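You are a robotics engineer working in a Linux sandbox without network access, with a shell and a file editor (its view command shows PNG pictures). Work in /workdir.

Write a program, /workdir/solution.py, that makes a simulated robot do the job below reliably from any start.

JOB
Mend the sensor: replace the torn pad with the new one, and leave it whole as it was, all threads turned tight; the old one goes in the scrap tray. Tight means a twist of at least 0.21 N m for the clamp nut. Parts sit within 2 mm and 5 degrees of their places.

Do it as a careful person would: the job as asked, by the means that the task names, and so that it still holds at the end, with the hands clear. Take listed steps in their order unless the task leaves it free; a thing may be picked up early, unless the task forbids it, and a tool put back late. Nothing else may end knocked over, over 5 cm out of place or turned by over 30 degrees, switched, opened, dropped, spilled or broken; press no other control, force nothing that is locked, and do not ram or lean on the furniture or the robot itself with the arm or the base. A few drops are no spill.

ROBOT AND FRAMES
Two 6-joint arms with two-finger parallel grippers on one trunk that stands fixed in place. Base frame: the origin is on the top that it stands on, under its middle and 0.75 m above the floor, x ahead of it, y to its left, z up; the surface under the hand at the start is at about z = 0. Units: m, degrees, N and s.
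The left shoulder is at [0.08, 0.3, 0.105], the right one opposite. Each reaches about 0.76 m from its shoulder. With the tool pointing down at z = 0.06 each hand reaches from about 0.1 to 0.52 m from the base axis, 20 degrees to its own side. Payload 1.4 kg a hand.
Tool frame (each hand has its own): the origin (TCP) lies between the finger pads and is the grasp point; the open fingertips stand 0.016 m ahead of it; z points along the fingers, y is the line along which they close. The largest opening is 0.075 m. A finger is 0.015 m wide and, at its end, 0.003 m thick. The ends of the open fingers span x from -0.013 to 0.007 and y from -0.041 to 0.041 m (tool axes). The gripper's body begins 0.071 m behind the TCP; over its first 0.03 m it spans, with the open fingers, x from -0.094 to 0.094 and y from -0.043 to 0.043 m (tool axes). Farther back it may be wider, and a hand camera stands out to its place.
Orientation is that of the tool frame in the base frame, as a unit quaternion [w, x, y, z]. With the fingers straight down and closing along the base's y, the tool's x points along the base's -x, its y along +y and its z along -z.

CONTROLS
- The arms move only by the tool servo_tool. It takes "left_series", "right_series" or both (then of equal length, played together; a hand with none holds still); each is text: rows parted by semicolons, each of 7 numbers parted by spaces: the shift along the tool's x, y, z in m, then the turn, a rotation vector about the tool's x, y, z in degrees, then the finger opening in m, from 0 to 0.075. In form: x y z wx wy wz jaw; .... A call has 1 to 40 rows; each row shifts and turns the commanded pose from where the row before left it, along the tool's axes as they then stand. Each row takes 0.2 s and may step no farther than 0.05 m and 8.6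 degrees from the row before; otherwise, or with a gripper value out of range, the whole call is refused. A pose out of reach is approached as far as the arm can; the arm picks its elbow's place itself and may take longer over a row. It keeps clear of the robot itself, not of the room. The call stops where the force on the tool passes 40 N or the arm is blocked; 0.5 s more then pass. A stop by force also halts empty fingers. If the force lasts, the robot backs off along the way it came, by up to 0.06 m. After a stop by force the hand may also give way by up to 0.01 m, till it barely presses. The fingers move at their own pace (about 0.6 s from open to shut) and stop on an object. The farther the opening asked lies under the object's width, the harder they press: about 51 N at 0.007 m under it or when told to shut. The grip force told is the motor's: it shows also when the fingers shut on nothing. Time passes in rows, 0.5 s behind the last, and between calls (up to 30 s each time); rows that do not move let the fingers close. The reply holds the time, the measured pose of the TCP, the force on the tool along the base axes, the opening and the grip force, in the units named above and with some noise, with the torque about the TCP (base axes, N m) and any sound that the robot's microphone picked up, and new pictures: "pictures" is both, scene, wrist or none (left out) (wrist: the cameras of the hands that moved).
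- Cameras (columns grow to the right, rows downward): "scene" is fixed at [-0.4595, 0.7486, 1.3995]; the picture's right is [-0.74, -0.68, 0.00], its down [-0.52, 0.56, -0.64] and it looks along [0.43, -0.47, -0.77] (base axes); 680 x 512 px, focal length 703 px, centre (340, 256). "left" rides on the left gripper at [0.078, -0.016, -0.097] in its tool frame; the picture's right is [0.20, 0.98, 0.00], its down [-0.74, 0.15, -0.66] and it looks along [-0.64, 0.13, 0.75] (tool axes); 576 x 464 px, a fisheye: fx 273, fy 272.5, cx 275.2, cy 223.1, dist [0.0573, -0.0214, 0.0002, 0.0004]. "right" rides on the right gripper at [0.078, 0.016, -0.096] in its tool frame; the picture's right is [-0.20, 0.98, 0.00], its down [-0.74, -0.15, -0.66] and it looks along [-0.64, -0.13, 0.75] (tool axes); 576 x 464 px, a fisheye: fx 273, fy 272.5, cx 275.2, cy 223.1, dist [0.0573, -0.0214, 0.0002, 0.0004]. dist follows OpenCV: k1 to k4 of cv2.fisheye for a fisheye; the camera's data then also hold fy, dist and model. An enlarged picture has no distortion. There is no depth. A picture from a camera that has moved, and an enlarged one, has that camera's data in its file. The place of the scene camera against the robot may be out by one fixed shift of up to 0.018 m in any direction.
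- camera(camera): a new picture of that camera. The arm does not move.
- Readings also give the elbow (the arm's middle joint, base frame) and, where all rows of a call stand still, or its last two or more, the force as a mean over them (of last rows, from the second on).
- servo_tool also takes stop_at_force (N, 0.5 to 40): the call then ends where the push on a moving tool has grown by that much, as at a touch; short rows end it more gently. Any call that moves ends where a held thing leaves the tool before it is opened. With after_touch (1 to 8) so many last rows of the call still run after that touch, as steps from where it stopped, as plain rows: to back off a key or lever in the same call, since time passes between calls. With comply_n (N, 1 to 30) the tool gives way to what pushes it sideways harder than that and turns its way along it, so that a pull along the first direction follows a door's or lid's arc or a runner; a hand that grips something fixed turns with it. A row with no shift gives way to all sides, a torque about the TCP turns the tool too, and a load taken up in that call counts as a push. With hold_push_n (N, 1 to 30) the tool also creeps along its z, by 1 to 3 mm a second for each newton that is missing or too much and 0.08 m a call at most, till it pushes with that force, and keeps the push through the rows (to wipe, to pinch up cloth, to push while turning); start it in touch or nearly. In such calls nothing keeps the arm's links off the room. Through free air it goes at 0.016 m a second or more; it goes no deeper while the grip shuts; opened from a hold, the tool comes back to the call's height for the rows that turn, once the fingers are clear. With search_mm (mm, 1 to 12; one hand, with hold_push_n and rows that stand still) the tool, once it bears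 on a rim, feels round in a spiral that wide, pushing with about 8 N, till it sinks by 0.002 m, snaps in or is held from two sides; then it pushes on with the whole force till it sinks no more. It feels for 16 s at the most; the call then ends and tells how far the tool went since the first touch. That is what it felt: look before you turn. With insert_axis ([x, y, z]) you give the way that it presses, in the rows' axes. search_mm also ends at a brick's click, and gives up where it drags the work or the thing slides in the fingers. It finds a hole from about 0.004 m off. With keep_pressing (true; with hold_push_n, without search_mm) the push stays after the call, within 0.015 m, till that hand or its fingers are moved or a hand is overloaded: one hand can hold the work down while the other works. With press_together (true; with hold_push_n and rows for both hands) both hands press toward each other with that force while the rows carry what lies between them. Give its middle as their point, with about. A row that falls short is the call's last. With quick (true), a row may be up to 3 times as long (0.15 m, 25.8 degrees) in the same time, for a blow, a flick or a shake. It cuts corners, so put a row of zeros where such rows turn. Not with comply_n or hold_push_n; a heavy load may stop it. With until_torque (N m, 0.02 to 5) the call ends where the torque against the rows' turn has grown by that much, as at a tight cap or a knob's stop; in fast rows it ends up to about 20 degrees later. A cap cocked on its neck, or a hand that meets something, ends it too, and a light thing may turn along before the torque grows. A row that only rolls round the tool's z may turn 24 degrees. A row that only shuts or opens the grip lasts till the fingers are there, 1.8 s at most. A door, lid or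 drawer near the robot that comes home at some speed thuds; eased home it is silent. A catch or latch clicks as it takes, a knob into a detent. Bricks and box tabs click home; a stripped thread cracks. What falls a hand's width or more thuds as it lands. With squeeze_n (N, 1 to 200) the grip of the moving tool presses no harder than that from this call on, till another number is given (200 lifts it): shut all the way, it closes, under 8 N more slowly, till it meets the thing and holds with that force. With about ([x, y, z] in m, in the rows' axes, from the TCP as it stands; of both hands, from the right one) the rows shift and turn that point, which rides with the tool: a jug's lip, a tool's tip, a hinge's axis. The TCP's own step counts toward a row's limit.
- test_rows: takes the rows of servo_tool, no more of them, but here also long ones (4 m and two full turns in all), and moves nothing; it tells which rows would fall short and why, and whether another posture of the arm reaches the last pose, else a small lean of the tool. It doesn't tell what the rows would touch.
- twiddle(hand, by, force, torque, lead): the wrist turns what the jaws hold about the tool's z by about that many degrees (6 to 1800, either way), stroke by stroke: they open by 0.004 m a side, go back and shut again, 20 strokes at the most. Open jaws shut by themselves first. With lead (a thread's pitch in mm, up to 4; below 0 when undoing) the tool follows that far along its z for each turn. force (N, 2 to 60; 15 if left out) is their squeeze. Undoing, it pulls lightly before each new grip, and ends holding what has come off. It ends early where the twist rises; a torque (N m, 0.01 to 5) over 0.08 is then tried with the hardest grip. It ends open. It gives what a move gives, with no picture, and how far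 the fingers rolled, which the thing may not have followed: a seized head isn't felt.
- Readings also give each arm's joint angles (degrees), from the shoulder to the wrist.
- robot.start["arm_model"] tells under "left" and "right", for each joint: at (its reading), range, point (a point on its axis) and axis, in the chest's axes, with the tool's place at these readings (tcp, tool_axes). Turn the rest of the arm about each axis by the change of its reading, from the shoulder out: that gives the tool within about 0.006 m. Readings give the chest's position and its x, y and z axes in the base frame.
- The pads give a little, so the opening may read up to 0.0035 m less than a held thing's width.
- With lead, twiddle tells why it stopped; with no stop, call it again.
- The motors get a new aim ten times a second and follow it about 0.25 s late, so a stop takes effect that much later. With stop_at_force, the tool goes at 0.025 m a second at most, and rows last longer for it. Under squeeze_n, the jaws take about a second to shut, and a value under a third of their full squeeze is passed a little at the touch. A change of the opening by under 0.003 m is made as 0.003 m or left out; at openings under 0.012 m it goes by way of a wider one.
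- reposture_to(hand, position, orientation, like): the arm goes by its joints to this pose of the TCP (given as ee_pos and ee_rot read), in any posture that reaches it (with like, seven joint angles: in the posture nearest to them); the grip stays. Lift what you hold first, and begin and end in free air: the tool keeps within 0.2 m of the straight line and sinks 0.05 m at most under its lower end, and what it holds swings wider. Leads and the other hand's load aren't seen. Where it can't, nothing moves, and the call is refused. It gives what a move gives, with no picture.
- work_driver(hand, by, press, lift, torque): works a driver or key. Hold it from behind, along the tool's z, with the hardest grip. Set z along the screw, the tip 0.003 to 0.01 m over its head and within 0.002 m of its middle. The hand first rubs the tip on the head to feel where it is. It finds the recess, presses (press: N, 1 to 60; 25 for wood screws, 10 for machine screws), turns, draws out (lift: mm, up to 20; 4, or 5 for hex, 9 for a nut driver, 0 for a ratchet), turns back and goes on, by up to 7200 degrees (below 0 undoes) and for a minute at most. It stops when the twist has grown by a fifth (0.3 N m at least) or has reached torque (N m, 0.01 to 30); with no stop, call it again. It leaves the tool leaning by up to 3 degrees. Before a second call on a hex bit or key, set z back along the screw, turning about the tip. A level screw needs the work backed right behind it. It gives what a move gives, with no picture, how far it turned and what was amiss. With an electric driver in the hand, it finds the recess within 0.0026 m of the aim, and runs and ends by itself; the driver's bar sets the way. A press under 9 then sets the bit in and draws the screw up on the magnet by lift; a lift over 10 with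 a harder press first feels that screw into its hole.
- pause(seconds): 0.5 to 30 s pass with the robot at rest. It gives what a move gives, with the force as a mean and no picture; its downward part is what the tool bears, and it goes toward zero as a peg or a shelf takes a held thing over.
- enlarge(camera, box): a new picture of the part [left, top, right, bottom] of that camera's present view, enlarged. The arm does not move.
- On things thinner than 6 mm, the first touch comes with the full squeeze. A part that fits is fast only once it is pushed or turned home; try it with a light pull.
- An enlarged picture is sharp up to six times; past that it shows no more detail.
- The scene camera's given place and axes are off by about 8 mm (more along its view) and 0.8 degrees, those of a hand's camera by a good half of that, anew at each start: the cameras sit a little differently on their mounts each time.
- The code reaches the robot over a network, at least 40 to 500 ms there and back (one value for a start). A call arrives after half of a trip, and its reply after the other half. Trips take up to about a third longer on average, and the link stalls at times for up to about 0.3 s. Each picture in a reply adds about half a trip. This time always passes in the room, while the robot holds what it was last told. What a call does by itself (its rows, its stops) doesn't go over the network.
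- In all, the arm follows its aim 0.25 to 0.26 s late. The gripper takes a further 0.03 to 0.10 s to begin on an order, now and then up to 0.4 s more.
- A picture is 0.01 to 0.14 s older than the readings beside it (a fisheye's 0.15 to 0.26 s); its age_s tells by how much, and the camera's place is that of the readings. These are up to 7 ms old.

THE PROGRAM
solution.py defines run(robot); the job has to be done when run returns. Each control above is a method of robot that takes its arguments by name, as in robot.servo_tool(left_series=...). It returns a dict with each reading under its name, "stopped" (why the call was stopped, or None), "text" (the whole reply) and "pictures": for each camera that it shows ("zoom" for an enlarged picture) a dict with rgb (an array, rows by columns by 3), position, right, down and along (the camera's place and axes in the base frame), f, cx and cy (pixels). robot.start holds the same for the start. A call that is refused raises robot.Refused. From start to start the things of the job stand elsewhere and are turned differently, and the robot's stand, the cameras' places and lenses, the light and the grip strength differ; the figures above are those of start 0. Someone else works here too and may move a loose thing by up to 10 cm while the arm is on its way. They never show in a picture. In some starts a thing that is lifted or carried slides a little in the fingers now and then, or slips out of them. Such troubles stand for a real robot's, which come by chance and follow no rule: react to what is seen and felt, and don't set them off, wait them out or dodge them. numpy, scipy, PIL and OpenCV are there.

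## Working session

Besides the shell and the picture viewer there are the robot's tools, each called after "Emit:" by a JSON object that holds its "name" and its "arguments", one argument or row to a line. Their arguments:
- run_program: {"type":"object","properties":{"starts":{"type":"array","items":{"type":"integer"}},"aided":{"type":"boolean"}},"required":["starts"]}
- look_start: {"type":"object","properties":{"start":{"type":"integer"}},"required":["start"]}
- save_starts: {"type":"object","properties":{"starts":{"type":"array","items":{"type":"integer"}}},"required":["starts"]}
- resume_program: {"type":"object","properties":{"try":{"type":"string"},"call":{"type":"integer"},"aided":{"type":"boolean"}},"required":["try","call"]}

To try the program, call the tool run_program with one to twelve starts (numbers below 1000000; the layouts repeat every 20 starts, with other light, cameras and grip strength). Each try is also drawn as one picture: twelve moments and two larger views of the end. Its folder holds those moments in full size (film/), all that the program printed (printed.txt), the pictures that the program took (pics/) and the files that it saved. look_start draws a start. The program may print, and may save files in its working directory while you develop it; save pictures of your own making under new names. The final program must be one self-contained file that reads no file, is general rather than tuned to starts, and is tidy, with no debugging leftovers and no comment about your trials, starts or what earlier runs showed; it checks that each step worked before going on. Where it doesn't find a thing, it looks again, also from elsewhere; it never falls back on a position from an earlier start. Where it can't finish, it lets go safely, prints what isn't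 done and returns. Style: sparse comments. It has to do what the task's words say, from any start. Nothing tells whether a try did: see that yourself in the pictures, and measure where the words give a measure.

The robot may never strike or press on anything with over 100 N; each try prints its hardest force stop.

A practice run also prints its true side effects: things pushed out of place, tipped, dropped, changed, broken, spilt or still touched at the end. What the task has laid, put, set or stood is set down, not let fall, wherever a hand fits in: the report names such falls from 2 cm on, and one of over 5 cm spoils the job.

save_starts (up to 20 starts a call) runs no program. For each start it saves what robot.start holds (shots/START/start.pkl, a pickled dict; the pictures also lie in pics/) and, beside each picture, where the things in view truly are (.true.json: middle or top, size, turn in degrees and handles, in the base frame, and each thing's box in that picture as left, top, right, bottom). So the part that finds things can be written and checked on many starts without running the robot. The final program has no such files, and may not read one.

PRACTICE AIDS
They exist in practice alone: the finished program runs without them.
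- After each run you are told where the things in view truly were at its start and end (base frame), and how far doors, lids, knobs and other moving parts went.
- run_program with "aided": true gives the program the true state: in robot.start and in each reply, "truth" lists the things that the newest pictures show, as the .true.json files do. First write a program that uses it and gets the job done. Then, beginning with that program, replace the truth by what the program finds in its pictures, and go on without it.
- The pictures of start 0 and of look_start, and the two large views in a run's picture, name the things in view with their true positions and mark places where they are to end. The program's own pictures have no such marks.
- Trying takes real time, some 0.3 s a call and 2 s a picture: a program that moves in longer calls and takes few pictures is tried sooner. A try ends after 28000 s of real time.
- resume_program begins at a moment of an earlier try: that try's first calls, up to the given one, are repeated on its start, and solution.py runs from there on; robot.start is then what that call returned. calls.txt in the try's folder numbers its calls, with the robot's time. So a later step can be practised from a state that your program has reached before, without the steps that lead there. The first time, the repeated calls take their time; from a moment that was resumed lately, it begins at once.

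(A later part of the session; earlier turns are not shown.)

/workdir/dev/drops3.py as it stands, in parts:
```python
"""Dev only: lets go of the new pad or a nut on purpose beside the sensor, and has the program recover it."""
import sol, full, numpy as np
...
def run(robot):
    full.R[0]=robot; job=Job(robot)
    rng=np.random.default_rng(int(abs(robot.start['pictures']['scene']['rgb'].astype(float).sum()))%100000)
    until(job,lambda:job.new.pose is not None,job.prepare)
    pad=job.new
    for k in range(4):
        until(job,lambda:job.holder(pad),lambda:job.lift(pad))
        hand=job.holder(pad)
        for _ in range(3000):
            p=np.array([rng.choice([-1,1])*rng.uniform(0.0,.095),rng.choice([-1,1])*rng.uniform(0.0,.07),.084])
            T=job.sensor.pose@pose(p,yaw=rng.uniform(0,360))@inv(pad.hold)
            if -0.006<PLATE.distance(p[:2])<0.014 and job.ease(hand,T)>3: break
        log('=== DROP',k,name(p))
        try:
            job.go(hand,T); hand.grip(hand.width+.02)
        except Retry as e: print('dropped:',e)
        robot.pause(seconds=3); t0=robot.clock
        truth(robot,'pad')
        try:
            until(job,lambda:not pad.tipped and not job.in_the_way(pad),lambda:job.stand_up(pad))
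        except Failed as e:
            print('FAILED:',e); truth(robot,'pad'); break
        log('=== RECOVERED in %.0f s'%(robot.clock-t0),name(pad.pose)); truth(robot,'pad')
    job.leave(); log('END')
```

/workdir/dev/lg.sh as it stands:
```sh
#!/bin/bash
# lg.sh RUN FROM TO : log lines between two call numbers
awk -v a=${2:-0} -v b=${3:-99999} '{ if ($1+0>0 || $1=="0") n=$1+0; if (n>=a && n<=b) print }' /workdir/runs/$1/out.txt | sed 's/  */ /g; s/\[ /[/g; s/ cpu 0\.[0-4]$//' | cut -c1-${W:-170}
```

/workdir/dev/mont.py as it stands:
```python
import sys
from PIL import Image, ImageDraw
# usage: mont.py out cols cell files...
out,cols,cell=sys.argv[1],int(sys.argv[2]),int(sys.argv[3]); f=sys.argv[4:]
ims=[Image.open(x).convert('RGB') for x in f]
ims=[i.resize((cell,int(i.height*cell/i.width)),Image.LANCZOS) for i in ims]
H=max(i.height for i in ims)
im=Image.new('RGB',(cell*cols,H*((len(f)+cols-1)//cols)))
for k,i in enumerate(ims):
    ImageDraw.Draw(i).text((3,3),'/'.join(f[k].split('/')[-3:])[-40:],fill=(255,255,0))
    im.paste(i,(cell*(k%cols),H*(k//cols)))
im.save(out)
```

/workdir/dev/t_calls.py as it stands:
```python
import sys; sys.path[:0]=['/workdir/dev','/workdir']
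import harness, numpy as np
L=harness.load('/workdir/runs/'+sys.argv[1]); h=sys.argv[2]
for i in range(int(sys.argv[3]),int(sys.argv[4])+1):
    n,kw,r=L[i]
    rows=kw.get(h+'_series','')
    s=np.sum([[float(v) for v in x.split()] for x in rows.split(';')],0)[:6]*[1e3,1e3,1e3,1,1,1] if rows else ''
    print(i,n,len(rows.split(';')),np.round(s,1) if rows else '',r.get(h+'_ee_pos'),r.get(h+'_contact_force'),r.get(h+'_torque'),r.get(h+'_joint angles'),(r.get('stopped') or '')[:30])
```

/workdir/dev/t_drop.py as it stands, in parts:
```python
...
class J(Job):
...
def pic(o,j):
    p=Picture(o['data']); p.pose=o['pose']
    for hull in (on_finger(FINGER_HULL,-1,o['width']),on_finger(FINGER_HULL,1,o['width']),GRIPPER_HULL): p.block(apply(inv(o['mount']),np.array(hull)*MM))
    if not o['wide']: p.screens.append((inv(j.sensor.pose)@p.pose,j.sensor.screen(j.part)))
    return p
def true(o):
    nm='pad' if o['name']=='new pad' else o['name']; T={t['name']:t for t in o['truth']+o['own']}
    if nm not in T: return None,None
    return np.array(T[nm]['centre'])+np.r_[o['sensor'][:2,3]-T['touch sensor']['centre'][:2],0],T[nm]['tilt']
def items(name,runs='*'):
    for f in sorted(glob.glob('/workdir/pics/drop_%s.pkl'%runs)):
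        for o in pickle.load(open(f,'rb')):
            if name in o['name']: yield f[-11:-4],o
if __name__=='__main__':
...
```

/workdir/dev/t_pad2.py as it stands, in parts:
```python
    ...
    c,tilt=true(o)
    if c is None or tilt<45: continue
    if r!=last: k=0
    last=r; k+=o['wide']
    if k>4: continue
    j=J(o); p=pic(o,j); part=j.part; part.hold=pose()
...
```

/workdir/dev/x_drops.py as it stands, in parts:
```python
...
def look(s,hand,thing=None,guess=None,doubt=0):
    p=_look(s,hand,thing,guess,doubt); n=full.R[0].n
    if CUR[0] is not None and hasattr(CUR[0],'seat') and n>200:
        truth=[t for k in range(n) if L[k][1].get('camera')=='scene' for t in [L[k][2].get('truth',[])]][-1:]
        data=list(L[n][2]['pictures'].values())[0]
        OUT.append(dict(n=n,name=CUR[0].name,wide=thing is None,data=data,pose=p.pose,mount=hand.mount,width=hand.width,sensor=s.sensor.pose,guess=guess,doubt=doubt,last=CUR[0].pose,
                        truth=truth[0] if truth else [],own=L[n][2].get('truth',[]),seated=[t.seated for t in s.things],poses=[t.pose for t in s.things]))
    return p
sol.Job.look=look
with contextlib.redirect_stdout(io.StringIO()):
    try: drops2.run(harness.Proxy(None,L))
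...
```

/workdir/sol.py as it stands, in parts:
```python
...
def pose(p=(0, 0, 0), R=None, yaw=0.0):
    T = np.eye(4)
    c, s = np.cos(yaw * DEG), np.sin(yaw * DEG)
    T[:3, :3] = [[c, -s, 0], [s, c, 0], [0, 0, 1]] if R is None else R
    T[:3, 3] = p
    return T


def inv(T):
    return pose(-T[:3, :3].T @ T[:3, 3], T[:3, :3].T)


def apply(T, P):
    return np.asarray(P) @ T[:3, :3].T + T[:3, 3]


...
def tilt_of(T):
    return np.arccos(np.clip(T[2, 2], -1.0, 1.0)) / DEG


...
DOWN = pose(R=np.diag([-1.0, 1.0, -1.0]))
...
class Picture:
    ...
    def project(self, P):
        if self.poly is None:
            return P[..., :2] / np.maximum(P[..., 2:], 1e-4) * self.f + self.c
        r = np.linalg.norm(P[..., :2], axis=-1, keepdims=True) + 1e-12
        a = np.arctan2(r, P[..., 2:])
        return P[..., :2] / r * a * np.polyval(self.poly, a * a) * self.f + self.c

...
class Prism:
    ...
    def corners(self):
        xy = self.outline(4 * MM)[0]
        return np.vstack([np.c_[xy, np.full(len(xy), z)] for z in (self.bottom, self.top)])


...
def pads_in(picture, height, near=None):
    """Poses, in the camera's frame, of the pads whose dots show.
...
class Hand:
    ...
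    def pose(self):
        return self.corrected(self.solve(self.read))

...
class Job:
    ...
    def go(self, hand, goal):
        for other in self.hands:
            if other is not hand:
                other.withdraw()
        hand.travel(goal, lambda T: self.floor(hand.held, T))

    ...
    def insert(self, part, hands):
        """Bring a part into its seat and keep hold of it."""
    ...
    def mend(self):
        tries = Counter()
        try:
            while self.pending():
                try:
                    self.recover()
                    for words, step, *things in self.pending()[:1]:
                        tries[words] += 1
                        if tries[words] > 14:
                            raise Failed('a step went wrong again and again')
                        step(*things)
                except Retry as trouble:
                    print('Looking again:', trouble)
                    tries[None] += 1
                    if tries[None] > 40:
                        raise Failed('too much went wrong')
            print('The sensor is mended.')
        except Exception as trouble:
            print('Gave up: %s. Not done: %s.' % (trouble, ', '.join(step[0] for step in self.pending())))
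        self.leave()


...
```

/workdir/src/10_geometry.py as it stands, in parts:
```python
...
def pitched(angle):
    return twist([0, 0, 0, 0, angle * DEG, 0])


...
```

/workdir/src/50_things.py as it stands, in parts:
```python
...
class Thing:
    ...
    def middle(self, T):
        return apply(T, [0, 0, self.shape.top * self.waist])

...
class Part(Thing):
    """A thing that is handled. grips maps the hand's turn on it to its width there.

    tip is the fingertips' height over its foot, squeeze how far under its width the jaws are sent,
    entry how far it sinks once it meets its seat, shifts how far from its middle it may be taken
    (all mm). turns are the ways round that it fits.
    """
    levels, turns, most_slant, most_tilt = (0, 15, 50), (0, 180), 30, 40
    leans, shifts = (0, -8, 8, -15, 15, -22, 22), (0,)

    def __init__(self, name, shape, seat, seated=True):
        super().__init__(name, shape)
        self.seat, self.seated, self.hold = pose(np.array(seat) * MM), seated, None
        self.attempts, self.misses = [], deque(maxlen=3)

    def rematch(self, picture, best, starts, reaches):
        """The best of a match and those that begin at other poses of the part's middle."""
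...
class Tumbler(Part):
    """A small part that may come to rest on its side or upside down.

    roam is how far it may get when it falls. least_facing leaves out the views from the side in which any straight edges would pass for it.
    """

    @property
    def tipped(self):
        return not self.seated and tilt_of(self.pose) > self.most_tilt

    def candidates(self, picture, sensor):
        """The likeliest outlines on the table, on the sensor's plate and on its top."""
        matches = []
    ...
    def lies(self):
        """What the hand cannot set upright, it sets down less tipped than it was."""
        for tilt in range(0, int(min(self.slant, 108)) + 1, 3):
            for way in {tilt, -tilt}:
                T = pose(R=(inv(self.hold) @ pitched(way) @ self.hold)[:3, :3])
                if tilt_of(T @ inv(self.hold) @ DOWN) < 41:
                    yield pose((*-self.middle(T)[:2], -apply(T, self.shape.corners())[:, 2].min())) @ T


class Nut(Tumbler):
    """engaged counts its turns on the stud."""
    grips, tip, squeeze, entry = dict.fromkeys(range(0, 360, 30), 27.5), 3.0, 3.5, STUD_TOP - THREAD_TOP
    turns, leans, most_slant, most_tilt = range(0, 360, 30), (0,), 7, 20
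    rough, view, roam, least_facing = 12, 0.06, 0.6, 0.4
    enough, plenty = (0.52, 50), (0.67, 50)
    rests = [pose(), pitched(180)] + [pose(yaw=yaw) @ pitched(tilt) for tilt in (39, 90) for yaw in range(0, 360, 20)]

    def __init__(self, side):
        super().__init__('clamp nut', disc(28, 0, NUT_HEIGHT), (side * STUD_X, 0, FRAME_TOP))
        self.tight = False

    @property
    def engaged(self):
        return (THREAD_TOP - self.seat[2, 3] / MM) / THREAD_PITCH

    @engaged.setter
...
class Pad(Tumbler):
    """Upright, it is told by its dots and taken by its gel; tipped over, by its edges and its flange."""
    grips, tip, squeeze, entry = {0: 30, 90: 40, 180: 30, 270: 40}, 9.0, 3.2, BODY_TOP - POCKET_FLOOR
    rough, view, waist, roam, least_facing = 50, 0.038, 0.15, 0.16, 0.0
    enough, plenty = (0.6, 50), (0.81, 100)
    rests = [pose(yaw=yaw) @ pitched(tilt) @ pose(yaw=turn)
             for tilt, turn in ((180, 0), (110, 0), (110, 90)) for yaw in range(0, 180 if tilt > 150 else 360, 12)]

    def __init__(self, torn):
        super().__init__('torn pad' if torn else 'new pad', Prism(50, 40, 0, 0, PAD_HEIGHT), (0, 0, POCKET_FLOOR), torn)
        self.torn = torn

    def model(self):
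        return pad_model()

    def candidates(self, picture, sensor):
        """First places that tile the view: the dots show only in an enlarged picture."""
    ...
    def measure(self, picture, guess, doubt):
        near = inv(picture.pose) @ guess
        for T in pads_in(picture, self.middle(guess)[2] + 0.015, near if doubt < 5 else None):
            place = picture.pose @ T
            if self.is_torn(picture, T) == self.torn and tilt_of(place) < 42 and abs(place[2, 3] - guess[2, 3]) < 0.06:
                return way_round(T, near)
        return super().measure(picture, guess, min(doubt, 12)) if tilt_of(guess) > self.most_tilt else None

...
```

Emit:
{"name": "run_program", "arguments": {
  "starts": [44,46,55,43],
  "aided": true
}}

```text
start 44: the program ran to its end; ended at 905 s after 445 calls; force stops 0; side effects: none; picture: runs/027_start44/film.png
truly, at the start (base frame, m): touch sensor middle [0.214, 0.164, 0.032], turned -100.0 degrees; pad middle [0.311, 0.461, 0.009], turned -9.0 degrees; clamp frame middle [0.214, 0.164, 0.052], turned -100.0 degrees; clamp nut middle [0.222, 0.21, 0.063], turned -100.0 degrees; clamp nut middle [0.206, 0.119, 0.063], turned -100.0 degrees; torn pad middle [0.214, 0.164, 0.052], turned -100.0 degrees; scrap top [0.322, -0.265, 0.004], turned -83.0 degrees; kitting board middle [0.385, 0.35, 0.004], turned -107.0 degrees; scrap tray middle [0.322, -0.265, 0.013], turned -83.0 degrees; small white box middle [0.531, 0.451, 0.034], turned -90.0 degrees; violet test lamp middle [0.486, -0.486, 0.042], turned 142.0 degrees; test lamp switch middle [0.467, -0.511, 0.03], turned to 7.0 degrees (shut -7.0, open 7.0); leaflet middle [0.539, -0.023, 0.133], turned -95.0 degrees; tracker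 power switch middle [0.495, -0.65, 0.051], turned to -7.0 degrees (shut -7.0, open 7.0); log key middle [0.495, -0.7, 0.048], slid to -0.0 (shut 0.0, open 0.005)
truly, at the end (base frame, m): touch sensor middle [0.214, 0.164, 0.032], turned -100.0 degrees; pad middle [0.272, 0.13, 0.02], turned 80.0 degrees; clamp frame middle [0.214, 0.164, 0.052], turned -100.0 degrees; clamp nut middle [0.222, 0.21, 0.063], turned -100.0 degrees; clamp nut middle [0.206, 0.119, 0.063], turned -100.0 degrees; torn pad middle [0.214, 0.164, 0.052], turned -100.0 degrees; scrap top [0.322, -0.265, 0.004], turned -83.0 degrees; grey lead middle [0.126, -0.594, 0.011]; kitting board middle [0.385, 0.35, 0.004], turned -107.0 degrees; scrap tray middle [0.322, -0.265, 0.013], turned -83.0 degrees; grey plug middle [0.028, -0.57, 0.015], turned -90.0 degrees; grey plug middle [0.028, -0.618, 0.015], turned -90.0 degrees; yellow lead middle [0.125, -0.688, 0.011]; violet test lamp middle [0.486, -0.486, 0.042], turned 142.0 degrees; yellow plug middle [0.028, -0.664, 0.015], turned -90.0 degrees; table scale tare button middle [0.244, 0.72, 0.019], slid to -0.0 (shut 0.0, open 0.002)
truly, parts that move: test lamp switch turns from -7 (shut) to 7 (open) degrees: 7 at the start, 7 to 7 on the way, 7 at the end; tracker power switch turns from -7 (shut) to 7 (open) degrees: -7 at the start, -7 to -7 on the way, -7 at the end; log key slides from 0 (shut) to 5 (open) mm: -0 at the start, -0 to -0 on the way, -0 at the end; table scale tare button slides from 0 (shut) to 2 (open) mm: -0 at the start, -0 to -0 on the way, -0 at the end; calibration key slides from 0 (shut) to 5 (open) mm: -0 at the start, -0 to -0 on the way, -0 at the end

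start 46: the program ran to its end; ended at 625 s after 275 calls; force stops 0; side effects: none; picture: runs/027_start46/film.png
truly, at the start (base frame, m): touch sensor middle [0.319, -0.09, 0.032], turned -130.0 degrees; pad middle [0.415, 0.252, 0.017], turned -113.0 degrees; clamp frame middle [0.319, -0.09, 0.052], turned -130.0 degrees; clamp nut middle [0.349, -0.054, 0.063], turned -130.0 degrees; clamp nut middle [0.29, -0.125, 0.063], turned -130.0 degrees; torn pad middle [0.319, -0.09, 0.052], turned -130.0 degrees; scrap top [0.319, -0.322, 0.004], turned -66.0 degrees; scrap tray middle [0.319, -0.322, 0.013], turned -66.0 degrees; kitting board middle [0.384, 0.197, 0.004], turned -79.0 degrees; small white box middle [0.531, 0.351, 0.034], turned -90.0 degrees; leaflet middle [0.547, -0.122, 0.133], turned -85.0 degrees; violet test lamp middle [0.486, -0.586, 0.042], turned 142.0 degrees; test lamp switch middle [0.467, -0.611, 0.03], turned to 7.0 degrees (shut -7.0, open 7.0); table scale tare button middle [0.244, 0.62, 0.019], slid to -0.0 (shut 0.0, open 0.002); table scale middle [0.33, 0.675, 0.009], turned -90.0 degrees; mailer box lid middle [0.79, -0.147, 0.075], turned to -0.0 degrees (shut 0.0, open 125.0)
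truly, at the end (base frame, m): touch sensor middle [0.319, -0.09, 0.032], turned -130.0 degrees; pad middle [0.336, 0.018, 0.019], turned 36.0 degrees; clamp frame middle [0.319, -0.09, 0.052], turned -130.0 degrees; clamp nut middle [0.349, -0.054, 0.063], turned -130.0 degrees; clamp nut middle [0.29, -0.125, 0.063], turned -130.0 degrees; torn pad middle [0.319, -0.09, 0.052], turned -130.0 degrees; scrap top [0.319, -0.322, 0.004], turned -66.0 degrees; scrap tray middle [0.319, -0.322, 0.013], turned -66.0 degrees; table scale tare button middle [0.244, 0.62, 0.019], slid to -0.0 (shut 0.0, open 0.002); grey lead middle [0.126, -0.694, 0.011]; table scale middle [0.33, 0.675, 0.009], turned -90.0 degrees; grey plug middle [0.028, -0.67, 0.015], turned -90.0 degrees; kitting board middle [0.384, 0.197, 0.004], turned -79.0 degrees; test lamp switch middle [0.467, -0.611, 0.03], turned to 7.0 degrees (shut -7.0, open 7.0); violet test lamp middle [0.486, -0.586, 0.042], turned 142.0 degrees; small white box middle [0.531, 0.351, 0.034], turned -90.0 degrees
truly, parts that move: test lamp switch turns from -7 (shut) to 7 (open) degrees: 7 at the start, 7 to 7 on the way, 7 at the end; table scale tare button slides from 0 (shut) to 2 (open) mm: -0 at the start, -0 to -0 on the way, -0 at the end; mailer box lid turns from 0 (shut) to 125 (open) degrees: -0 at the start, -0 to -0 on the way, -0 at the end; tracker power switch turns from -7 (shut) to 7 (open) degrees: -7 at the start, -7 to -7 on the way, -7 at the end; log key slides from 0 (shut) to 5 (open) mm: -0 at the start, -0 to -0 on the way, -0 at the end

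start 55: the program ran to its end; ended at 1709 s after 776 calls; force stops 0; side effects: none; picture: runs/027_start55/film.png
truly, at the start (base frame, m): touch sensor middle [0.235, 0.011, 0.032], turned -65.0 degrees; pad middle [0.287, 0.405, 0.016], turned -14.0 degrees; clamp frame middle [0.235, 0.012, 0.052], turned -65.0 degrees; clamp nut middle [0.216, 0.053, 0.063], turned -65.0 degrees; clamp nut middle [0.254, -0.03, 0.063], turned -65.0 degrees; torn pad middle [0.235, 0.011, 0.052], turned -65.0 degrees; scrap top [0.325, -0.217, 0.004], turned -103.0 degrees; scrap tray middle [0.325, -0.217, 0.013], turned -103.0 degrees; kitting board middle [0.254, 0.312, 0.004], turned -68.0 degrees; leaflet middle [0.494, 0.122, 0.133], turned -92.0 degrees; small white box middle [0.481, 0.451, 0.034], turned -90.0 degrees; violet test lamp middle [0.436, -0.486, 0.042], turned 142.0 degrees; test lamp switch middle [0.417, -0.511, 0.03], turned to 7.0 degrees (shut -7.0, open 7.0); tracker power switch middle [0.445, -0.65, 0.051], turned to -7.0 degrees (shut -7.0, open 7.0); blue marker box middle [0.665, -0.57, 0.034], turned -102.0 degrees; log key middle [0.445, -0.7, 0.048], slid to -0.0 (shut 0.0, open 0.005)
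truly, at the end (base frame, m): touch sensor middle [0.235, 0.012, 0.032], turned -65.0 degrees; pad middle [0.138, -0.112, 0.009], turned -150.0 degrees; clamp frame middle [0.235, 0.012, 0.052], turned -65.0 degrees; clamp nut middle [0.216, 0.053, 0.063], turned -65.0 degrees; clamp nut middle [0.254, -0.03, 0.063], turned -65.0 degrees; torn pad middle [0.235, 0.012, 0.052], turned -65.0 degrees; scrap top [0.324, -0.218, 0.004], turned -103.0 degrees; kitting board middle [0.254, 0.312, 0.004], turned -68.0 degrees; grey lead middle [0.076, -0.594, 0.011]; test lamp switch middle [0.417, -0.511, 0.03], turned to 7.0 degrees (shut -7.0, open 7.0); violet test lamp middle [0.436, -0.486, 0.042], turned 142.0 degrees; small white box middle [0.481, 0.451, 0.034], turned -90.0 degrees; scrap tray middle [0.324, -0.218, 0.013], turned -103.0 degrees; grey plug middle [-0.022, -0.57, 0.015], turned -90.0 degrees; yellow lead middle [0.075, -0.688, 0.011]; grey plug middle [-0.022, -0.618, 0.015], turned -90.0 degrees
truly, parts that move: test lamp switch turns from -7 (shut) to 7 (open) degrees: 7 at the start, 7 to 7 on the way, 7 at the end; tracker power switch turns from -7 (shut) to 7 (open) degrees: -7 at the start, -7 to -7 on the way, -7 at the end; log key slides from 0 (shut) to 5 (open) mm: -0 at the start, -0 to -0 on the way, -0 at the end; table scale tare button slides from 0 (shut) to 2 (open) mm: -0 at the start, -0 to -0 on the way, -0 at the end; calibration key slides from 0 (shut) to 5 (open) mm: -0 at the start, -0 to -0 on the way, -0 at the end; record key slides from 0 (shut) to 5 (open) mm: -0 at the start, -0 to -0 on the way, -0 at the end; mailer box lid turns from 0 (shut) to 125 (open) degrees: -0 at the start, -0 to -0 on the way, -0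 at the end

start 43: the program ran to its end; ended at 1270 s after 493 calls; force stops 0; side effects: none; picture: runs/027_start43/film.png
truly, at the start (base frame, m): touch sensor middle [0.319, 0.085, 0.032], turned -88.0 degrees; pad middle [0.311, 0.324, 0.017], turned -92.0 degrees; clamp frame middle [0.319, 0.085, 0.052], turned -88.0 degrees; clamp nut middle [0.318, 0.131, 0.063], turned -88.0 degrees; clamp nut middle [0.321, 0.039, 0.063], turned -88.0 degrees; torn pad middle [0.319, 0.085, 0.052], turned -88.0 degrees; scrap top [0.326, -0.178, 0.004], turned -121.0 degrees; kitting board middle [0.356, 0.302, 0.004], turned -78.0 degrees; scrap tray middle [0.326, -0.178, 0.013], turned -121.0 degrees; small white box middle [0.531, 0.451, 0.034], turned -90.0 degrees; violet test lamp middle [0.486, -0.486, 0.042], turned 142.0 degrees; test lamp switch middle [0.467, -0.511, 0.03], turned to 7.0 degrees (shut -7.0, open 7.0); leaflet middle [0.558, 0.095, 0.133], turned -90.0 degrees; tracker power switch middle [0.495, -0.65, 0.051], turned to -7.0 degrees (shut -7.0, open 7.0); log key middle [0.495, -0.7, 0.048], slid to -0.0 (shut 0.0, open 0.005)
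truly, at the end (base frame, m): touch sensor middle [0.319, 0.085, 0.032], turned -88.0 degrees; pad middle [0.192, -0.017, 0.017], turned -145.0 degrees; clamp frame middle [0.319, 0.085, 0.052], turned -88.0 degrees; clamp nut middle [0.318, 0.131, 0.063], turned -88.0 degrees; clamp nut middle [0.321, 0.039, 0.063], turned -88.0 degrees; torn pad middle [0.319, 0.085, 0.052], turned -88.0 degrees; scrap top [0.326, -0.178, 0.004], turned -121.0 degrees; grey lead middle [0.126, -0.594, 0.011]; test lamp switch middle [0.467, -0.511, 0.03], turned to 7.0 degrees (shut -7.0, open 7.0); kitting board middle [0.357, 0.294, 0.004], turned -78.0 degrees; violet test lamp middle [0.486, -0.486, 0.042], turned 142.0 degrees; scrap tray middle [0.326, -0.178, 0.013], turned -121.0 degrees; grey plug middle [0.028, -0.57, 0.015], turned -90.0 degrees; table scale tare button middle [0.244, 0.72, 0.019], slid to -0.0 (shut 0.0, open 0.002); yellow lead middle [0.125, -0.688, 0.011]; grey plug middle [0.028, -0.618, 0.015], turned -90.0 degrees
truly, parts that move: test lamp switch turns from -7 (shut) to 7 (open) degrees: 7 at the start, 7 to 7 on the way, 7 at the end; tracker power switch turns from -7 (shut) to 7 (open) degrees: -7 at the start, -7 to -7 on the way, -7 at the end; log key slides from 0 (shut) to 5 (open) mm: -0 at the start, -0 to -0 on the way, -0 at the end; table scale tare button slides from 0 (shut) to 2 (open) mm: -0 at the start, -0 to -0 on the way, -0 at the end; calibration key slides from 0 (shut) to 5 (open) mm: -0 at the start, -0 to -0 on the way, -0 at the end
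```

```bash
cd /workdir; for s in 44 46 55 43; do echo == $s; grep -E "===|TRUTH|Looking|FAILED|Error|Gave|CRASH" runs/027_start$s/out.txt | sed -E 's/^ *([0-9]+) +[0-9.]+ +/\1 /; s/Looking again: //; s/the new pad//' | cut -c1-90 | tr '\n' ';'; echo; done
```

```text
== 44
39 === DROP 0 [ 0.08 -0.06  0.08];45 TRUTH [([0.287, 0.242, 0.019], 38)]; is not where it was;96 === RECOVERED in 68 s [251.9 329.1 0.7 y-149.5 t0.5];97 TRUTH [([0.235, 0.321, 0.009], 0)];106 === DROP 1 [ 0.02 -0.06  0.08];112 TRUTH [([0.28, 0.177, 0.021], 24)];153 === RECOVERED in 52 s [243.4 331.1 0.9 y120.2 t0.4];154 TRUTH [([0.226, 0.322, 0.009], 0)];161 === DROP 2 [-0.06 -0.06  0.08];166 TRUTH [([0.265, 0.091, 0.021], 35)]; is not where it was;224 === RECOVERED in 84 s [178.5 10.0 3.2 y-149.4 t0.9];225 TRUTH [([0.17, 0.008, 0.009], 0)];239 === DROP 3 [-0.01 -0.06  0.08];245 TRUTH [([0.272, 0.13, 0.02], 43)];FAILED:  is nowhere to be seen;442 TRUTH [([0.272, 0.13, 0.02], 43)];
== 46
34 === DROP 0 [0.06 0.07 0.08];40 TRUTH [([0.305, -0.003, 0.02], 25)];84 === RECOVERED in 57 s [275.9 57.9 0.3 y-59.8 t0.3];85 TRUTH [([0.267, 0.05, 0.009], 0)];93 === DROP 1 [0.08 0.07 0.08];99 TRUTH [([0.336, 0.018, 0.019], 148)];FAILED:  is nowhere to be seen;272 TRUTH [([0.336, 0.018, 0.019], 148)];
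== 55
39 === DROP 0 [-0.02  0.06  0.08];45 TRUTH [([0.162, -0.016, 0.01], 179)]; is not where it was; is not where it was; is not where it was; is not where it was; is not where it was;477 === RECOVERED in 1015 s [351.2 128.2 -2.3 y1.4 t0.7];478 TRUTH [([0.352, 0.125, 0.009], 0)];487 === DROP 1 [0.09 0.01 0.08];492 TRUTH [([0.184, 0.102, 0.017], 17)];531 === RECOVERED in 62 s [359.4 140.9 -0.5 y-90.4 t0.5];532 TRUTH [([0.361, 0.135, 0.009], 0)];542 === DROP 2 [0.08 0.06 0.08];547 TRUTH [([0.173, 0.046, 0.032], 110)];605 === RECOVERED in 121 s [193.1 -151.7 2.3 y-150.7 t0.5];606 TRUTH [([0.187, -0.152, 0.009], 0)];615 === DROP 3 [-0.08 -0.02  0.08];621 TRUTH [([0.335, -0.09, 0.009], 180)]; is not where it was; is not where it was;772 === RECOVERED in 317 s [143.9 -112.1 1.5 y-149.4 t0.1];773 TRUTH [([0.138, -0.112, 0.009], 0)];
== 43
36 === DROP 0 [0.09 0.02 0.08];42 TRUTH [([0.276, 0.206, 0.009], 180)]; is not where it was; is not where it was; is not where it was; is not where it was; is not where it was;FAILED:  is nowhere to be seen;490 TRUTH [([0.192, -0.017, 0.017], 110)];
```

```bash
cd /workdir; W=150 dev/lg.sh 027_start43 42 330 | grep -vE " 50 +NONE| 50 q.*NONE|feel|settle|find_room|plan |sensor" | sed -E 's/new pad//; s/cpu.*//; s/innov \[[^]]*\]//; s/ lag .* w / w /; s/ F .*//' | cut -c1-110 | head -70
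```

```text
 42 88.3 TRUTH [([0.276, 0.206, 0.009], 180)]
 42 88.3 find  [0.3 0.16]
 52 91.8 see l  50 q 0.96 n 129  [280.6 197.9 14.2 y-126.5 t175.7]
 54 119.7 see l  12 q 0.89 n 120  [282.2 198.0 16.1 y9.7 t178.8] 
 56 119.7 see l  8 q 0.85 n 115  [285.1 195.3 16.4 y-51.0 t179.2]
 56 119.7 inspect left  -> False 
 56 119.7 stand_up 
 58 127.8 take  left [288.5 199.7 20.8 y52.5 t142.0] 0.05
 61 137.6 see l  8 q 0.98 n 108  [280.2 195.1 14.8 y57.9 t178.1]
 63 140.2 see l  8 q 0.96 n 86  [279.5 194.1 15.1 y70.3 t178.9]
 68 147.9 grip 46.8 at [282.1 197.6 22.7 y52.3 t38.5] w 48.5
 68 147.9 park left (left)
 68 147.9 set_down left (0.18,-0.0135,0)
 71 160.0 hover left (0.18,-0.0135,0) 0.038 -> [178.7 -11.2 23.7 y-152.2 t102.0] tool [175.5 -5.3 67.4 y-59.9 
 72 160.0 see l  4 q 0.34 n 54 NONE 
 73 160.0 see l  12 q 0.37 n 56 NONE 
 74 172.4 hover left (0.18,-0.0135,0) 0.016 -> [178.7 -11.2 23.7 y-152.2 t102.0] tool [175.5 -5.3 45.4 y-59.9 
 83 183.4 release left
 87 188.3 see l  8 q 0.32 n 76 NONE 
 88 188.3 see l  20 q 0.32 n 80 NONE 
Looking again: the  is not where it was
 88 188.3 find  [0.18 -0.01]
 99 212.4 see r  50 q 0.97 n 107  [194.7 -33.7 15.7 y74.1 t179.9]
 101 238.7 see r  12 q 0.90 n 122  [195.6 -34.0 17.0 y-95.8 t178.4]
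 101 238.7 stand_up 
 104 247.6 take  left [192.7 -29.2 21.4 y-59.5 t142.0] 0.05
 107 255.0 see l  8 q 0.85 n 115  [194.0 -36.1 21.0 y141.7 t179.1] 
 109 260.4 see l  8 q 0.82 n 111  [193.2 -36.5 20.8 y151.8 t179.0] 
 115 274.3 grip 46.8 at [191.0 -32.2 25.3 y-59.8 t38.1] w 48.6
 115 274.3 park left (left)
 115 274.3 set_down left (0.237,0.2655,0)
 118 284.4 hover left (0.237,0.2655,0) 0.038 -> [238.3 267.8 23.7 y-28.0 t102.0] tool [239.4 271.3 67.4 y59.7 
 119 284.4 see l  4 q 0.60 n 94  [236.6 269.8 63.5 y-28.5 t102.5] 
 120 290.7 hover left (0.237,0.2655,0) 0.016 -> [238.3 267.8 23.9 y-27.3 t102.0] tool [239.3 270.1 45.7 y59.4 
 132 305.3 release left
 136 310.4 see l  8 q 0.31 n 53 NONE 
 137 310.4 see l  20 q 0.33 n 57 NONE 
Looking again: the  is not where it was
 137 310.4 find  [0.24 0.27]
 147 327.4 see l  50 q 0.99 n 134  [229.5 239.2 15.6 y-103.7 t179.4]
 149 352.2 see l  12 q 0.99 n 133  [228.2 238.5 16.7 y15.1 t178.8]
 149 352.2 stand_up 
 151 355.8 take  left [231.0 243.4 21.1 y60.1 t142.0] 0.05
 154 365.4 see l  8 q 0.97 n 107  [223.1 238.0 15.7 y153.5 t178.5]
 156 368.0 see l  8 q 0.98 n 88  [223.2 238.2 15.6 y105.9 t177.5]
 160 374.9 grip 46.8 at [226.3 240.8 23.8 y59.9 t38.8] w 48.6
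 160 374.9 park left (left)
 160 374.9 set_down left (0.183,-0.012,0)
 163 385.8 hover left (0.183,-0.012,0) 0.038 -> [181.8 -9.7 23.9 y-153.4 t102.0] tool [177.0 -3.9 67.2 y-59.7 
 164 385.8 see l  4 q 0.35 n 56 NONE 
 165 385.8 see l  12 q 0.38 n 58 NONE 
 166 397.6 hover left (0.183,-0.012,0) 0.016 -> [181.8 -9.7 23.9 y-153.4 t102.0] tool [176.9 -4.0 45.2 y-59.7 
 176 410.0 release left
 180 414.8 see l  8 q 0.35 n 79 NONE 
 181 414.8 see l  20 q 0.35 n 79 NONE 
Looking again: the  is not where it was
 181 414.8 find  [0.18 -0.01]
 192 440.8 see r  50 q 0.84 n 113  [198.1 -33.6 15.9 y99.7 t179.8]
 194 466.3 see r  12 q 0.96 n 129  [198.6 -34.6 17.4 y-81.8 t178.8]
 194 466.3 stand_up 
 197 476.8 take  left [195.6 -29.9 21.8 y-58.3 t142.0] 0.05
 200 483.0 see l  8 q 0.84 n 114  [197.7 -36.2 21.0 y132.7 t179.2] 
 202 491.0 see l  8 q 0.83 n 112  [197.3 -36.6 20.9 y108.7 t179.3] 
 208 505.0 grip 46.8 at [194.9 -32.7 26.1 y-58.1 t38.0] w 48.5
 208 505.0 park left (left)
 208 505.0 set_down left (0.1485,0.1155,0)
 211 513.2 hover left (0.1485,0.1155,0) 0.038 -> [145.9 115.5 23.5 y91.1 t102.0] tool [145.8 97.2 73.8 y-164.1
 212 513.2 see l  4 q 0.99 n 99  [148.7 95.8 66.6 y110.4 t114.1] 
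 214 526.7 hover left (0.1485,0.1155,0) 0.016 -> [150.8 116.8 24.6 y-58.3 t105.0] tool [153.2 118.0 47.9 y29.0
 223 537.6 release left
```

```bash
cd /workdir; r=runs/027_start43; python dev/mont.py pics/m.png 4 320 $r/s0063.jpg $r/s0072.jpg $r/s0087.jpg $r/s0119.jpg $r/s0136.jpg $r/s0164.jpg $r/s0212.jpg $r/s0227.jpg; python dev/t_calls.py 027_start43 left 73 86 | cut -c1-170
```

```text
73 enlarge 1  None None None None 
74 servo_tool 5 [14.7 -1.  16.4  0.   0.   0. ] [0.1805, -0.011, 0.0529] [0.1, 1.1, 1.9] [0.07, 0.04, 0.07] [73.8, -8.6, 0.0, 136.8, 11.2, 102.9, 11.0] 
75 servo_tool 2 [ 1.3 -0.1  1.5  0.   0.   0. ] [0.1801, -0.011, 0.0505] [0.5, 0.1, 2.5] [0.07, -0.01, 0.07] [73.9, -8.3, 0.0, 137.2, 10.6, 103.0, 11.0] 
76 servo_tool 2 [ 1.3 -0.1  1.5  0.   0.   0. ] [0.1802, -0.0113, 0.049] [0.1, -0.5, 2.1] [0.06, 0.01, 0.05] [73.9, -8.1, 0.0, 137.4, 10.2, 103.0, 11.0] 
77 servo_tool 2 [ 1.3 -0.1  1.5  0.   0.   0. ] [0.1799, -0.0113, 0.0475] [0.4, 0.4, 1.8] [0.06, -0.02, 0.07] [74.0, -8.0, 0.0, 137.7, 9.7, 103.0, 11.0] 
78 servo_tool 2 [ 1.3 -0.1  1.5  0.  -0.   0. ] [0.1799, -0.012, 0.0455] [1.1, -0.5, 1.2] [0.07, 0.02, 0.06] [74.0, -7.6, 0.0, 137.8, 9.2, 103.0, 11.0] 
79 servo_tool 2 [ 1.3 -0.1  1.5  0.  -0.   0. ] [0.1801, -0.0112, 0.0426] [-1.1, 1.5, 1.1] [0.05, 0.03, 0.04] [73.9, -7.3, 0.0, 138.2, 8.6, 103.0, 11.0] 
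80 servo_tool 2 [ 1.3 -0.1  1.5 -0.  -0.   0. ] [0.1798, -0.0115, 0.0412] [1.1, 1.1, 2.0] [0.06, 0.01, 0.02] [74.0, -7.1, 0.0, 138.5, 8.1, 103.0, 11.0] 
81 servo_tool 2 [ 1.3 -0.1  1.5 -0.  -0.   0. ] [0.1803, -0.0112, 0.0396] [-0.3, -1.3, 0.7] [0.05, 0.03, 0.07] [73.9, -7.0, 0.0, 138.8, 7.6, 103.0, 11.0] 
82 servo_tool 2 [ 1.3 -0.1  1.5 -0.  -0.   0. ] [0.1805, -0.0103, 0.0372] [-0.8, -0.2, 3.0] [0.07, 0.05, 0.02] [73.8, -6.9, 0.0, 139.3, 7.1, 103.0, 11.0] 
83 servo_tool 2 [ 1.3 -0.1  1.5 -0.  -0.   0. ] [0.1804, -0.0106, 0.0368] [-1.1, 2.9, 9.4] [0.16, 0.17, 0.02] [73.9, -6.8, 0.0, 139.4, 6.8, 103.0, 11.0] 
84 servo_tool 2 [ 0.5  0.8 -1.  -0.2  0.1 -0.1] [0.18, -0.0114, 0.0371] [-2.0, 6.0, 4.4] [0.03, 0.08, -0.04] [73.9, -6.7, 0.0, 139.4, 6.6, 103.0, 11.0] 
85 servo_tool 1 [0. 0. 0. 0. 0. 0.] [0.18, -0.0114, 0.037] [-0.4, 0.4, 1.3] [0.03, -0.01, 0.03] [73.9, -6.7, 0.0, 139.4, 6.6, 103.0, 11.0] 
86 servo_tool 8 [-18.7   1.3 -20.9  -0.   -0.    0. ] [0.1801, -0.0137, 0.062] [1.4, -0.3, -2.5] [-0.04, 0.01, 0.0] [74.1, -9.2, 0.0, 135.2, 13.0, 103.0, 10.9] 
```

View /workdir/pics/m.png

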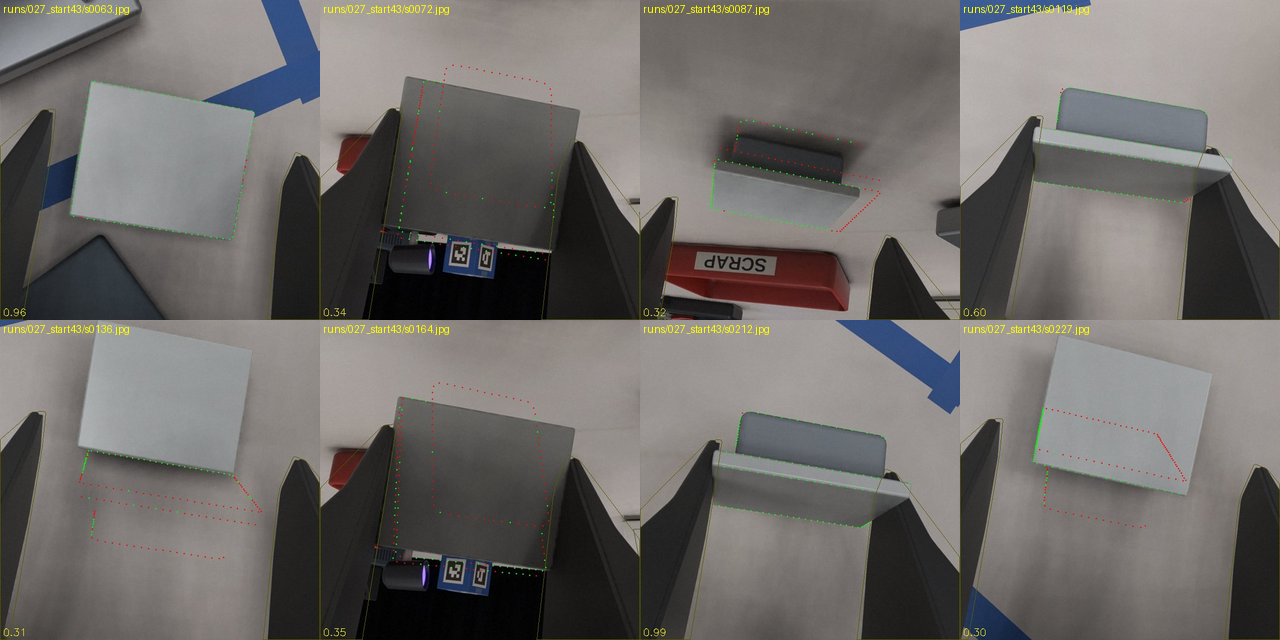

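```bash
cd /workdir; cp sol.py dev/sol_v7.py; sed -e 's/sol_v6/sol_v7/g; s/drops2/drops3/g; s/ and n>200/ and n>30/' dev/x_drops.py > dev/x_drops3.py
sed -i 's/^with contextlib.redirect_stdout/L=L[:int(sys.argv[2])]\nwith contextlib.redirect_stdout/' dev/x_drops3.py
time (python dev/x_drops3.py 027_start44 300 & python dev/x_drops3.py 027_start46 150; wait) 2>&1 | tail; W=150 dev/lg.sh 027_start44 45 75 | grep -vE " 50 +NONE| 50 q.*NONE|feel|settle|find_room|plan |sensor" | sed -E 's/new pad//; s/cpu.*//; s/innov \[[^]]*\]//; s/ lag .* w / w /; s/ F .*//' | cut -c1-110 | head -14
cat > /tmp/a.py <<'EOF'
import sys; sys.path[:0]=['/workdir/dev','/workdir']
from t_drop import *
for r,o in items('pad','027*44'):
    c,tilt=true(o)
    if o['wide'] or tilt<34: continue
    j=J(o); p=pic(o,j); uv=p.project(apply(inv(p.pose),c))
    if (uv>80).all() and (uv<p.size-80).all():
        print(o['n'],tilt,[round(tilt_of(p.pose@T)) for T in pads_in(p,0.025)],end='; ')
EOF
python /tmp/a.py
```

```text
027_start46 48 0
027_start44 70 0
 45 81.6 TRUTH [([0.287, 0.242, 0.019], 38)]
 45 81.6 find  [0.3 0.24]
 49 85.5 see l  50  [296.6 245.4 10.4 y-59.2 t38.0]
 51 85.5 see l  8  [298.8 242.7 12.6 y-59.6 t38.1]
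 51 85.5 inspect left  -> False 
 51 85.5 stand_up 
 53 88.8 take  left [309.6 256.0 33.2 y-1.1 t136.9] 0.03
 56 97.2 see l  8 NONE
 57 97.2 see l  20 NONE
Looking again: the  is not where it was
 57 97.2 find  [0.3 0.24]
 61 105.2 see l  50  [298.8 242.1 12.2 y-59.9 t38.1]
 63 105.2 see l  8 NONE
 64 105.2 see l  20  [298.0 242.6 13.9 y-59.7 t38.3]
48 38 [0]; 49 38 [38]; 51 38 [38]; 60 38 [43]; 61 38 [38]; 63 38 []; 64 38 []; 169 35 [1]; 170 35 [35]; 171 35 []; 172 35 [35]; 185 35 [0]; 186 35 [35]; 187 35 [0]; 188 35 [35]; 248 43 [1]; 249 43 []; 252 43 []; 255 43 [1]; 256 43 [1]; 257 43 []; 260 43 [1]; 261 43 [43]; 264 43 [0, 43]; 267 43 [0, 43]; 268 43 [43]; 270 43 [0]; 272 43 [1]; 273 43 []; 276 43 [0, 43]; 279 43 [0, 43]; 280 43 [0, 43]; 285 43 []; 288 43 [43]; 291 43 [43]; 292 43 [43]; 293 43 [43]; 294 43 [43]; 296 43 []; 
real	2m56.779s
user	5m38.599s
sys	0m0.933s
```

```bash
cd /workdir; cat > /tmp/e.py <<'EOF'
import sys; sys.path.insert(0,'/workdir/dev'); from ed import F
with F('50_things.py') as f:
    f.rep("(0, 15, 50), (0, 180), 30, 40\n","(0, 15, 50), (0, 180), 30, 55\n")
    f.rep("tilt_of(place) < 42 and","tilt_of(place) < self.most_tilt and")
    f.rep("""    rests = [pose(yaw=yaw) @ pitched(tilt) @ pose(yaw=turn)
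             for tilt, turn in ((180, 0), (110, 0), (110, 90)) for yaw in range(0, 180 if tilt > 150 else 360, 12)]
""","""    rests = [pose(yaw=yaw) @ pitched(tilt) @ pose(yaw=turn)
             for tilt, turn in [(180, 0), *product((110, 150), (0, 90))] for yaw in range(0, 360, 15)]
    safe_tilts = [*range(0, 50, 3), 113]
""")
    f.rep("""        for tilt in range(0, int(min(self.slant, 108)) + 1, 3):
            for way in {tilt, -tilt}:
                T = pose(R=(inv(self.hold) @ pitched(way) @ self.hold)[:3, :3])
                if tilt_of(T @ inv(self.hold) @ DOWN) < 41:
                    yield pose((*-self.middle(T)[:2], -apply(T, self.shape.corners())[:, 2].min())) @ T
""","""        for tilt, way in product(self.safe_tilts, (-1, 1)):
            T = pose(R=(inv(self.hold) @ pitched(way * tilt) @ self.hold)[:3, :3])
            if tilt_of(T @ inv(self.hold) @ DOWN) < 41:
                yield pose((*-self.middle(T)[:2], -apply(T, self.shape.corners())[:, 2].min())) @ T
""")
    f.rep("""for tilt in (39, 90) for yaw in range(0, 360, 20)]
""","""for tilt in (39, 90) for yaw in range(0, 360, 20)]
    safe_tilts = range(0, 109, 3)
""")
    f.rep("""    roam is how far it may get when it falls. least_facing leaves out the views from the side in which any straight edges would pass for it.
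""","""    rests are the ways in which it may lie, safe_tilts those from which it won't roll over when let go.
    roam is how far it may get when it falls. least_facing leaves out the views from the side
    in which any straight edges would pass for it.
""")
EOF
python /tmp/e.py; dev/build.sh; sed -i "s/            if name in o\['name'\]: yield/            o['wide']=o['guess'] is None\n            if name in o['name']: yield/" dev/t_drop.py
sed -i "s/if c is None or tilt<45: continue/if c is None or tilt<50: continue/; s/if k>4: continue/if k>3: continue/" dev/t_pad2.py
(python dev/t_pad2.py '027*t46' > /tmp/p1; python dev/t_pad2.py '025*t46' >> /tmp/p1 & python dev/t_pad2.py '025*t[05]*' > /tmp/p2; wait); cat /tmp/p1 /tmp/p2 | sed -E 's/\| [0-9]: 0\.[0-6][0-9]\/[0-9]+  //g'
```

```text
46 102 [  1 113  95  87] 30s | 0: 0.86/143 OK 
46 114 [113  66   0  54] 25s | 2: 0.80/143 miss 
46 126 [140 111 118   1] 26s 
46 415 [ 51 112   6 136] 29s 
46 423 [  2  57  39 142] 26s 
46 431 [162  65 108 114] 25s 
t0 371 [ 4 70 60 60] 27s | 0: 0.98/88 miss | 2: 0.79/66  | 3: 0.70/60  | 1: 0.79/87  
t0 379 [  3  82 110  85] 31s | 1: 0.72/89  | 0: 0.84/112 OK | 3: 0.80/57  
t0 387 [ 5 25 74 69] 27s | 1: 0.88/105 OK | 0: 0.93/126 OK 
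55 342 [  0  74 123 123] 27s | 0: 1.00/135 OK | 2: 0.70/83  
55 350 [  3  59 193  57] 25s | 1: 0.72/73  | 3: 0.71/63  | 0: 1.00/90 miss 
55 358 [ 93   3  93 106] 25s | 1: 0.93/137 OK | 0: 0.73/80  | 3: 0.80/52  
```

```bash
cd /workdir; cat > /tmp/e.py <<'EOF'
import sys; sys.path.insert(0,'/workdir/dev'); from ed import F
with F('50_things.py') as f:
    f.rep("product(self.safe_tilts, (-1, 1))","product(self.safe_tilts if self.slant > 10 else [0], (-1, 1))")
EOF
python /tmp/e.py; dev/build.sh; cp sol.py dev/sol_v8.py; sed -i 's/for k in range(4):/for k in range(3):/; s/if -0.006<PLATE.distance(p\[:2\])<0.014/if -0.002<PLATE.distance(p[:2])<0.008/' dev/drops3.py; cat > dev/ov.sh <<'EOF'
#!/bin/bash
# overview of runs: dev/ov.sh 027
for d in /workdir/runs/$1_*; do echo "== $(basename $d)"; grep -E "===|TRUTH|Looking|FAILED|Error|Gave|CRASH|mended|While" $d/out.txt | sed -E 's/^ *([0-9]+) +[0-9.]+ +/\1 /; s/Looking again: //; s/the new pad//; s/=== //; s/ is not where it was/ lost/; s/\[[-0-9. ]+y[^]]*\]//; s/DROP ([0-9]).*/DROP \1/' | cut -c1-100 | tr '\n' ';'; echo; done
EOF
chmod +x dev/ov.sh
```

```text
(no output)
```

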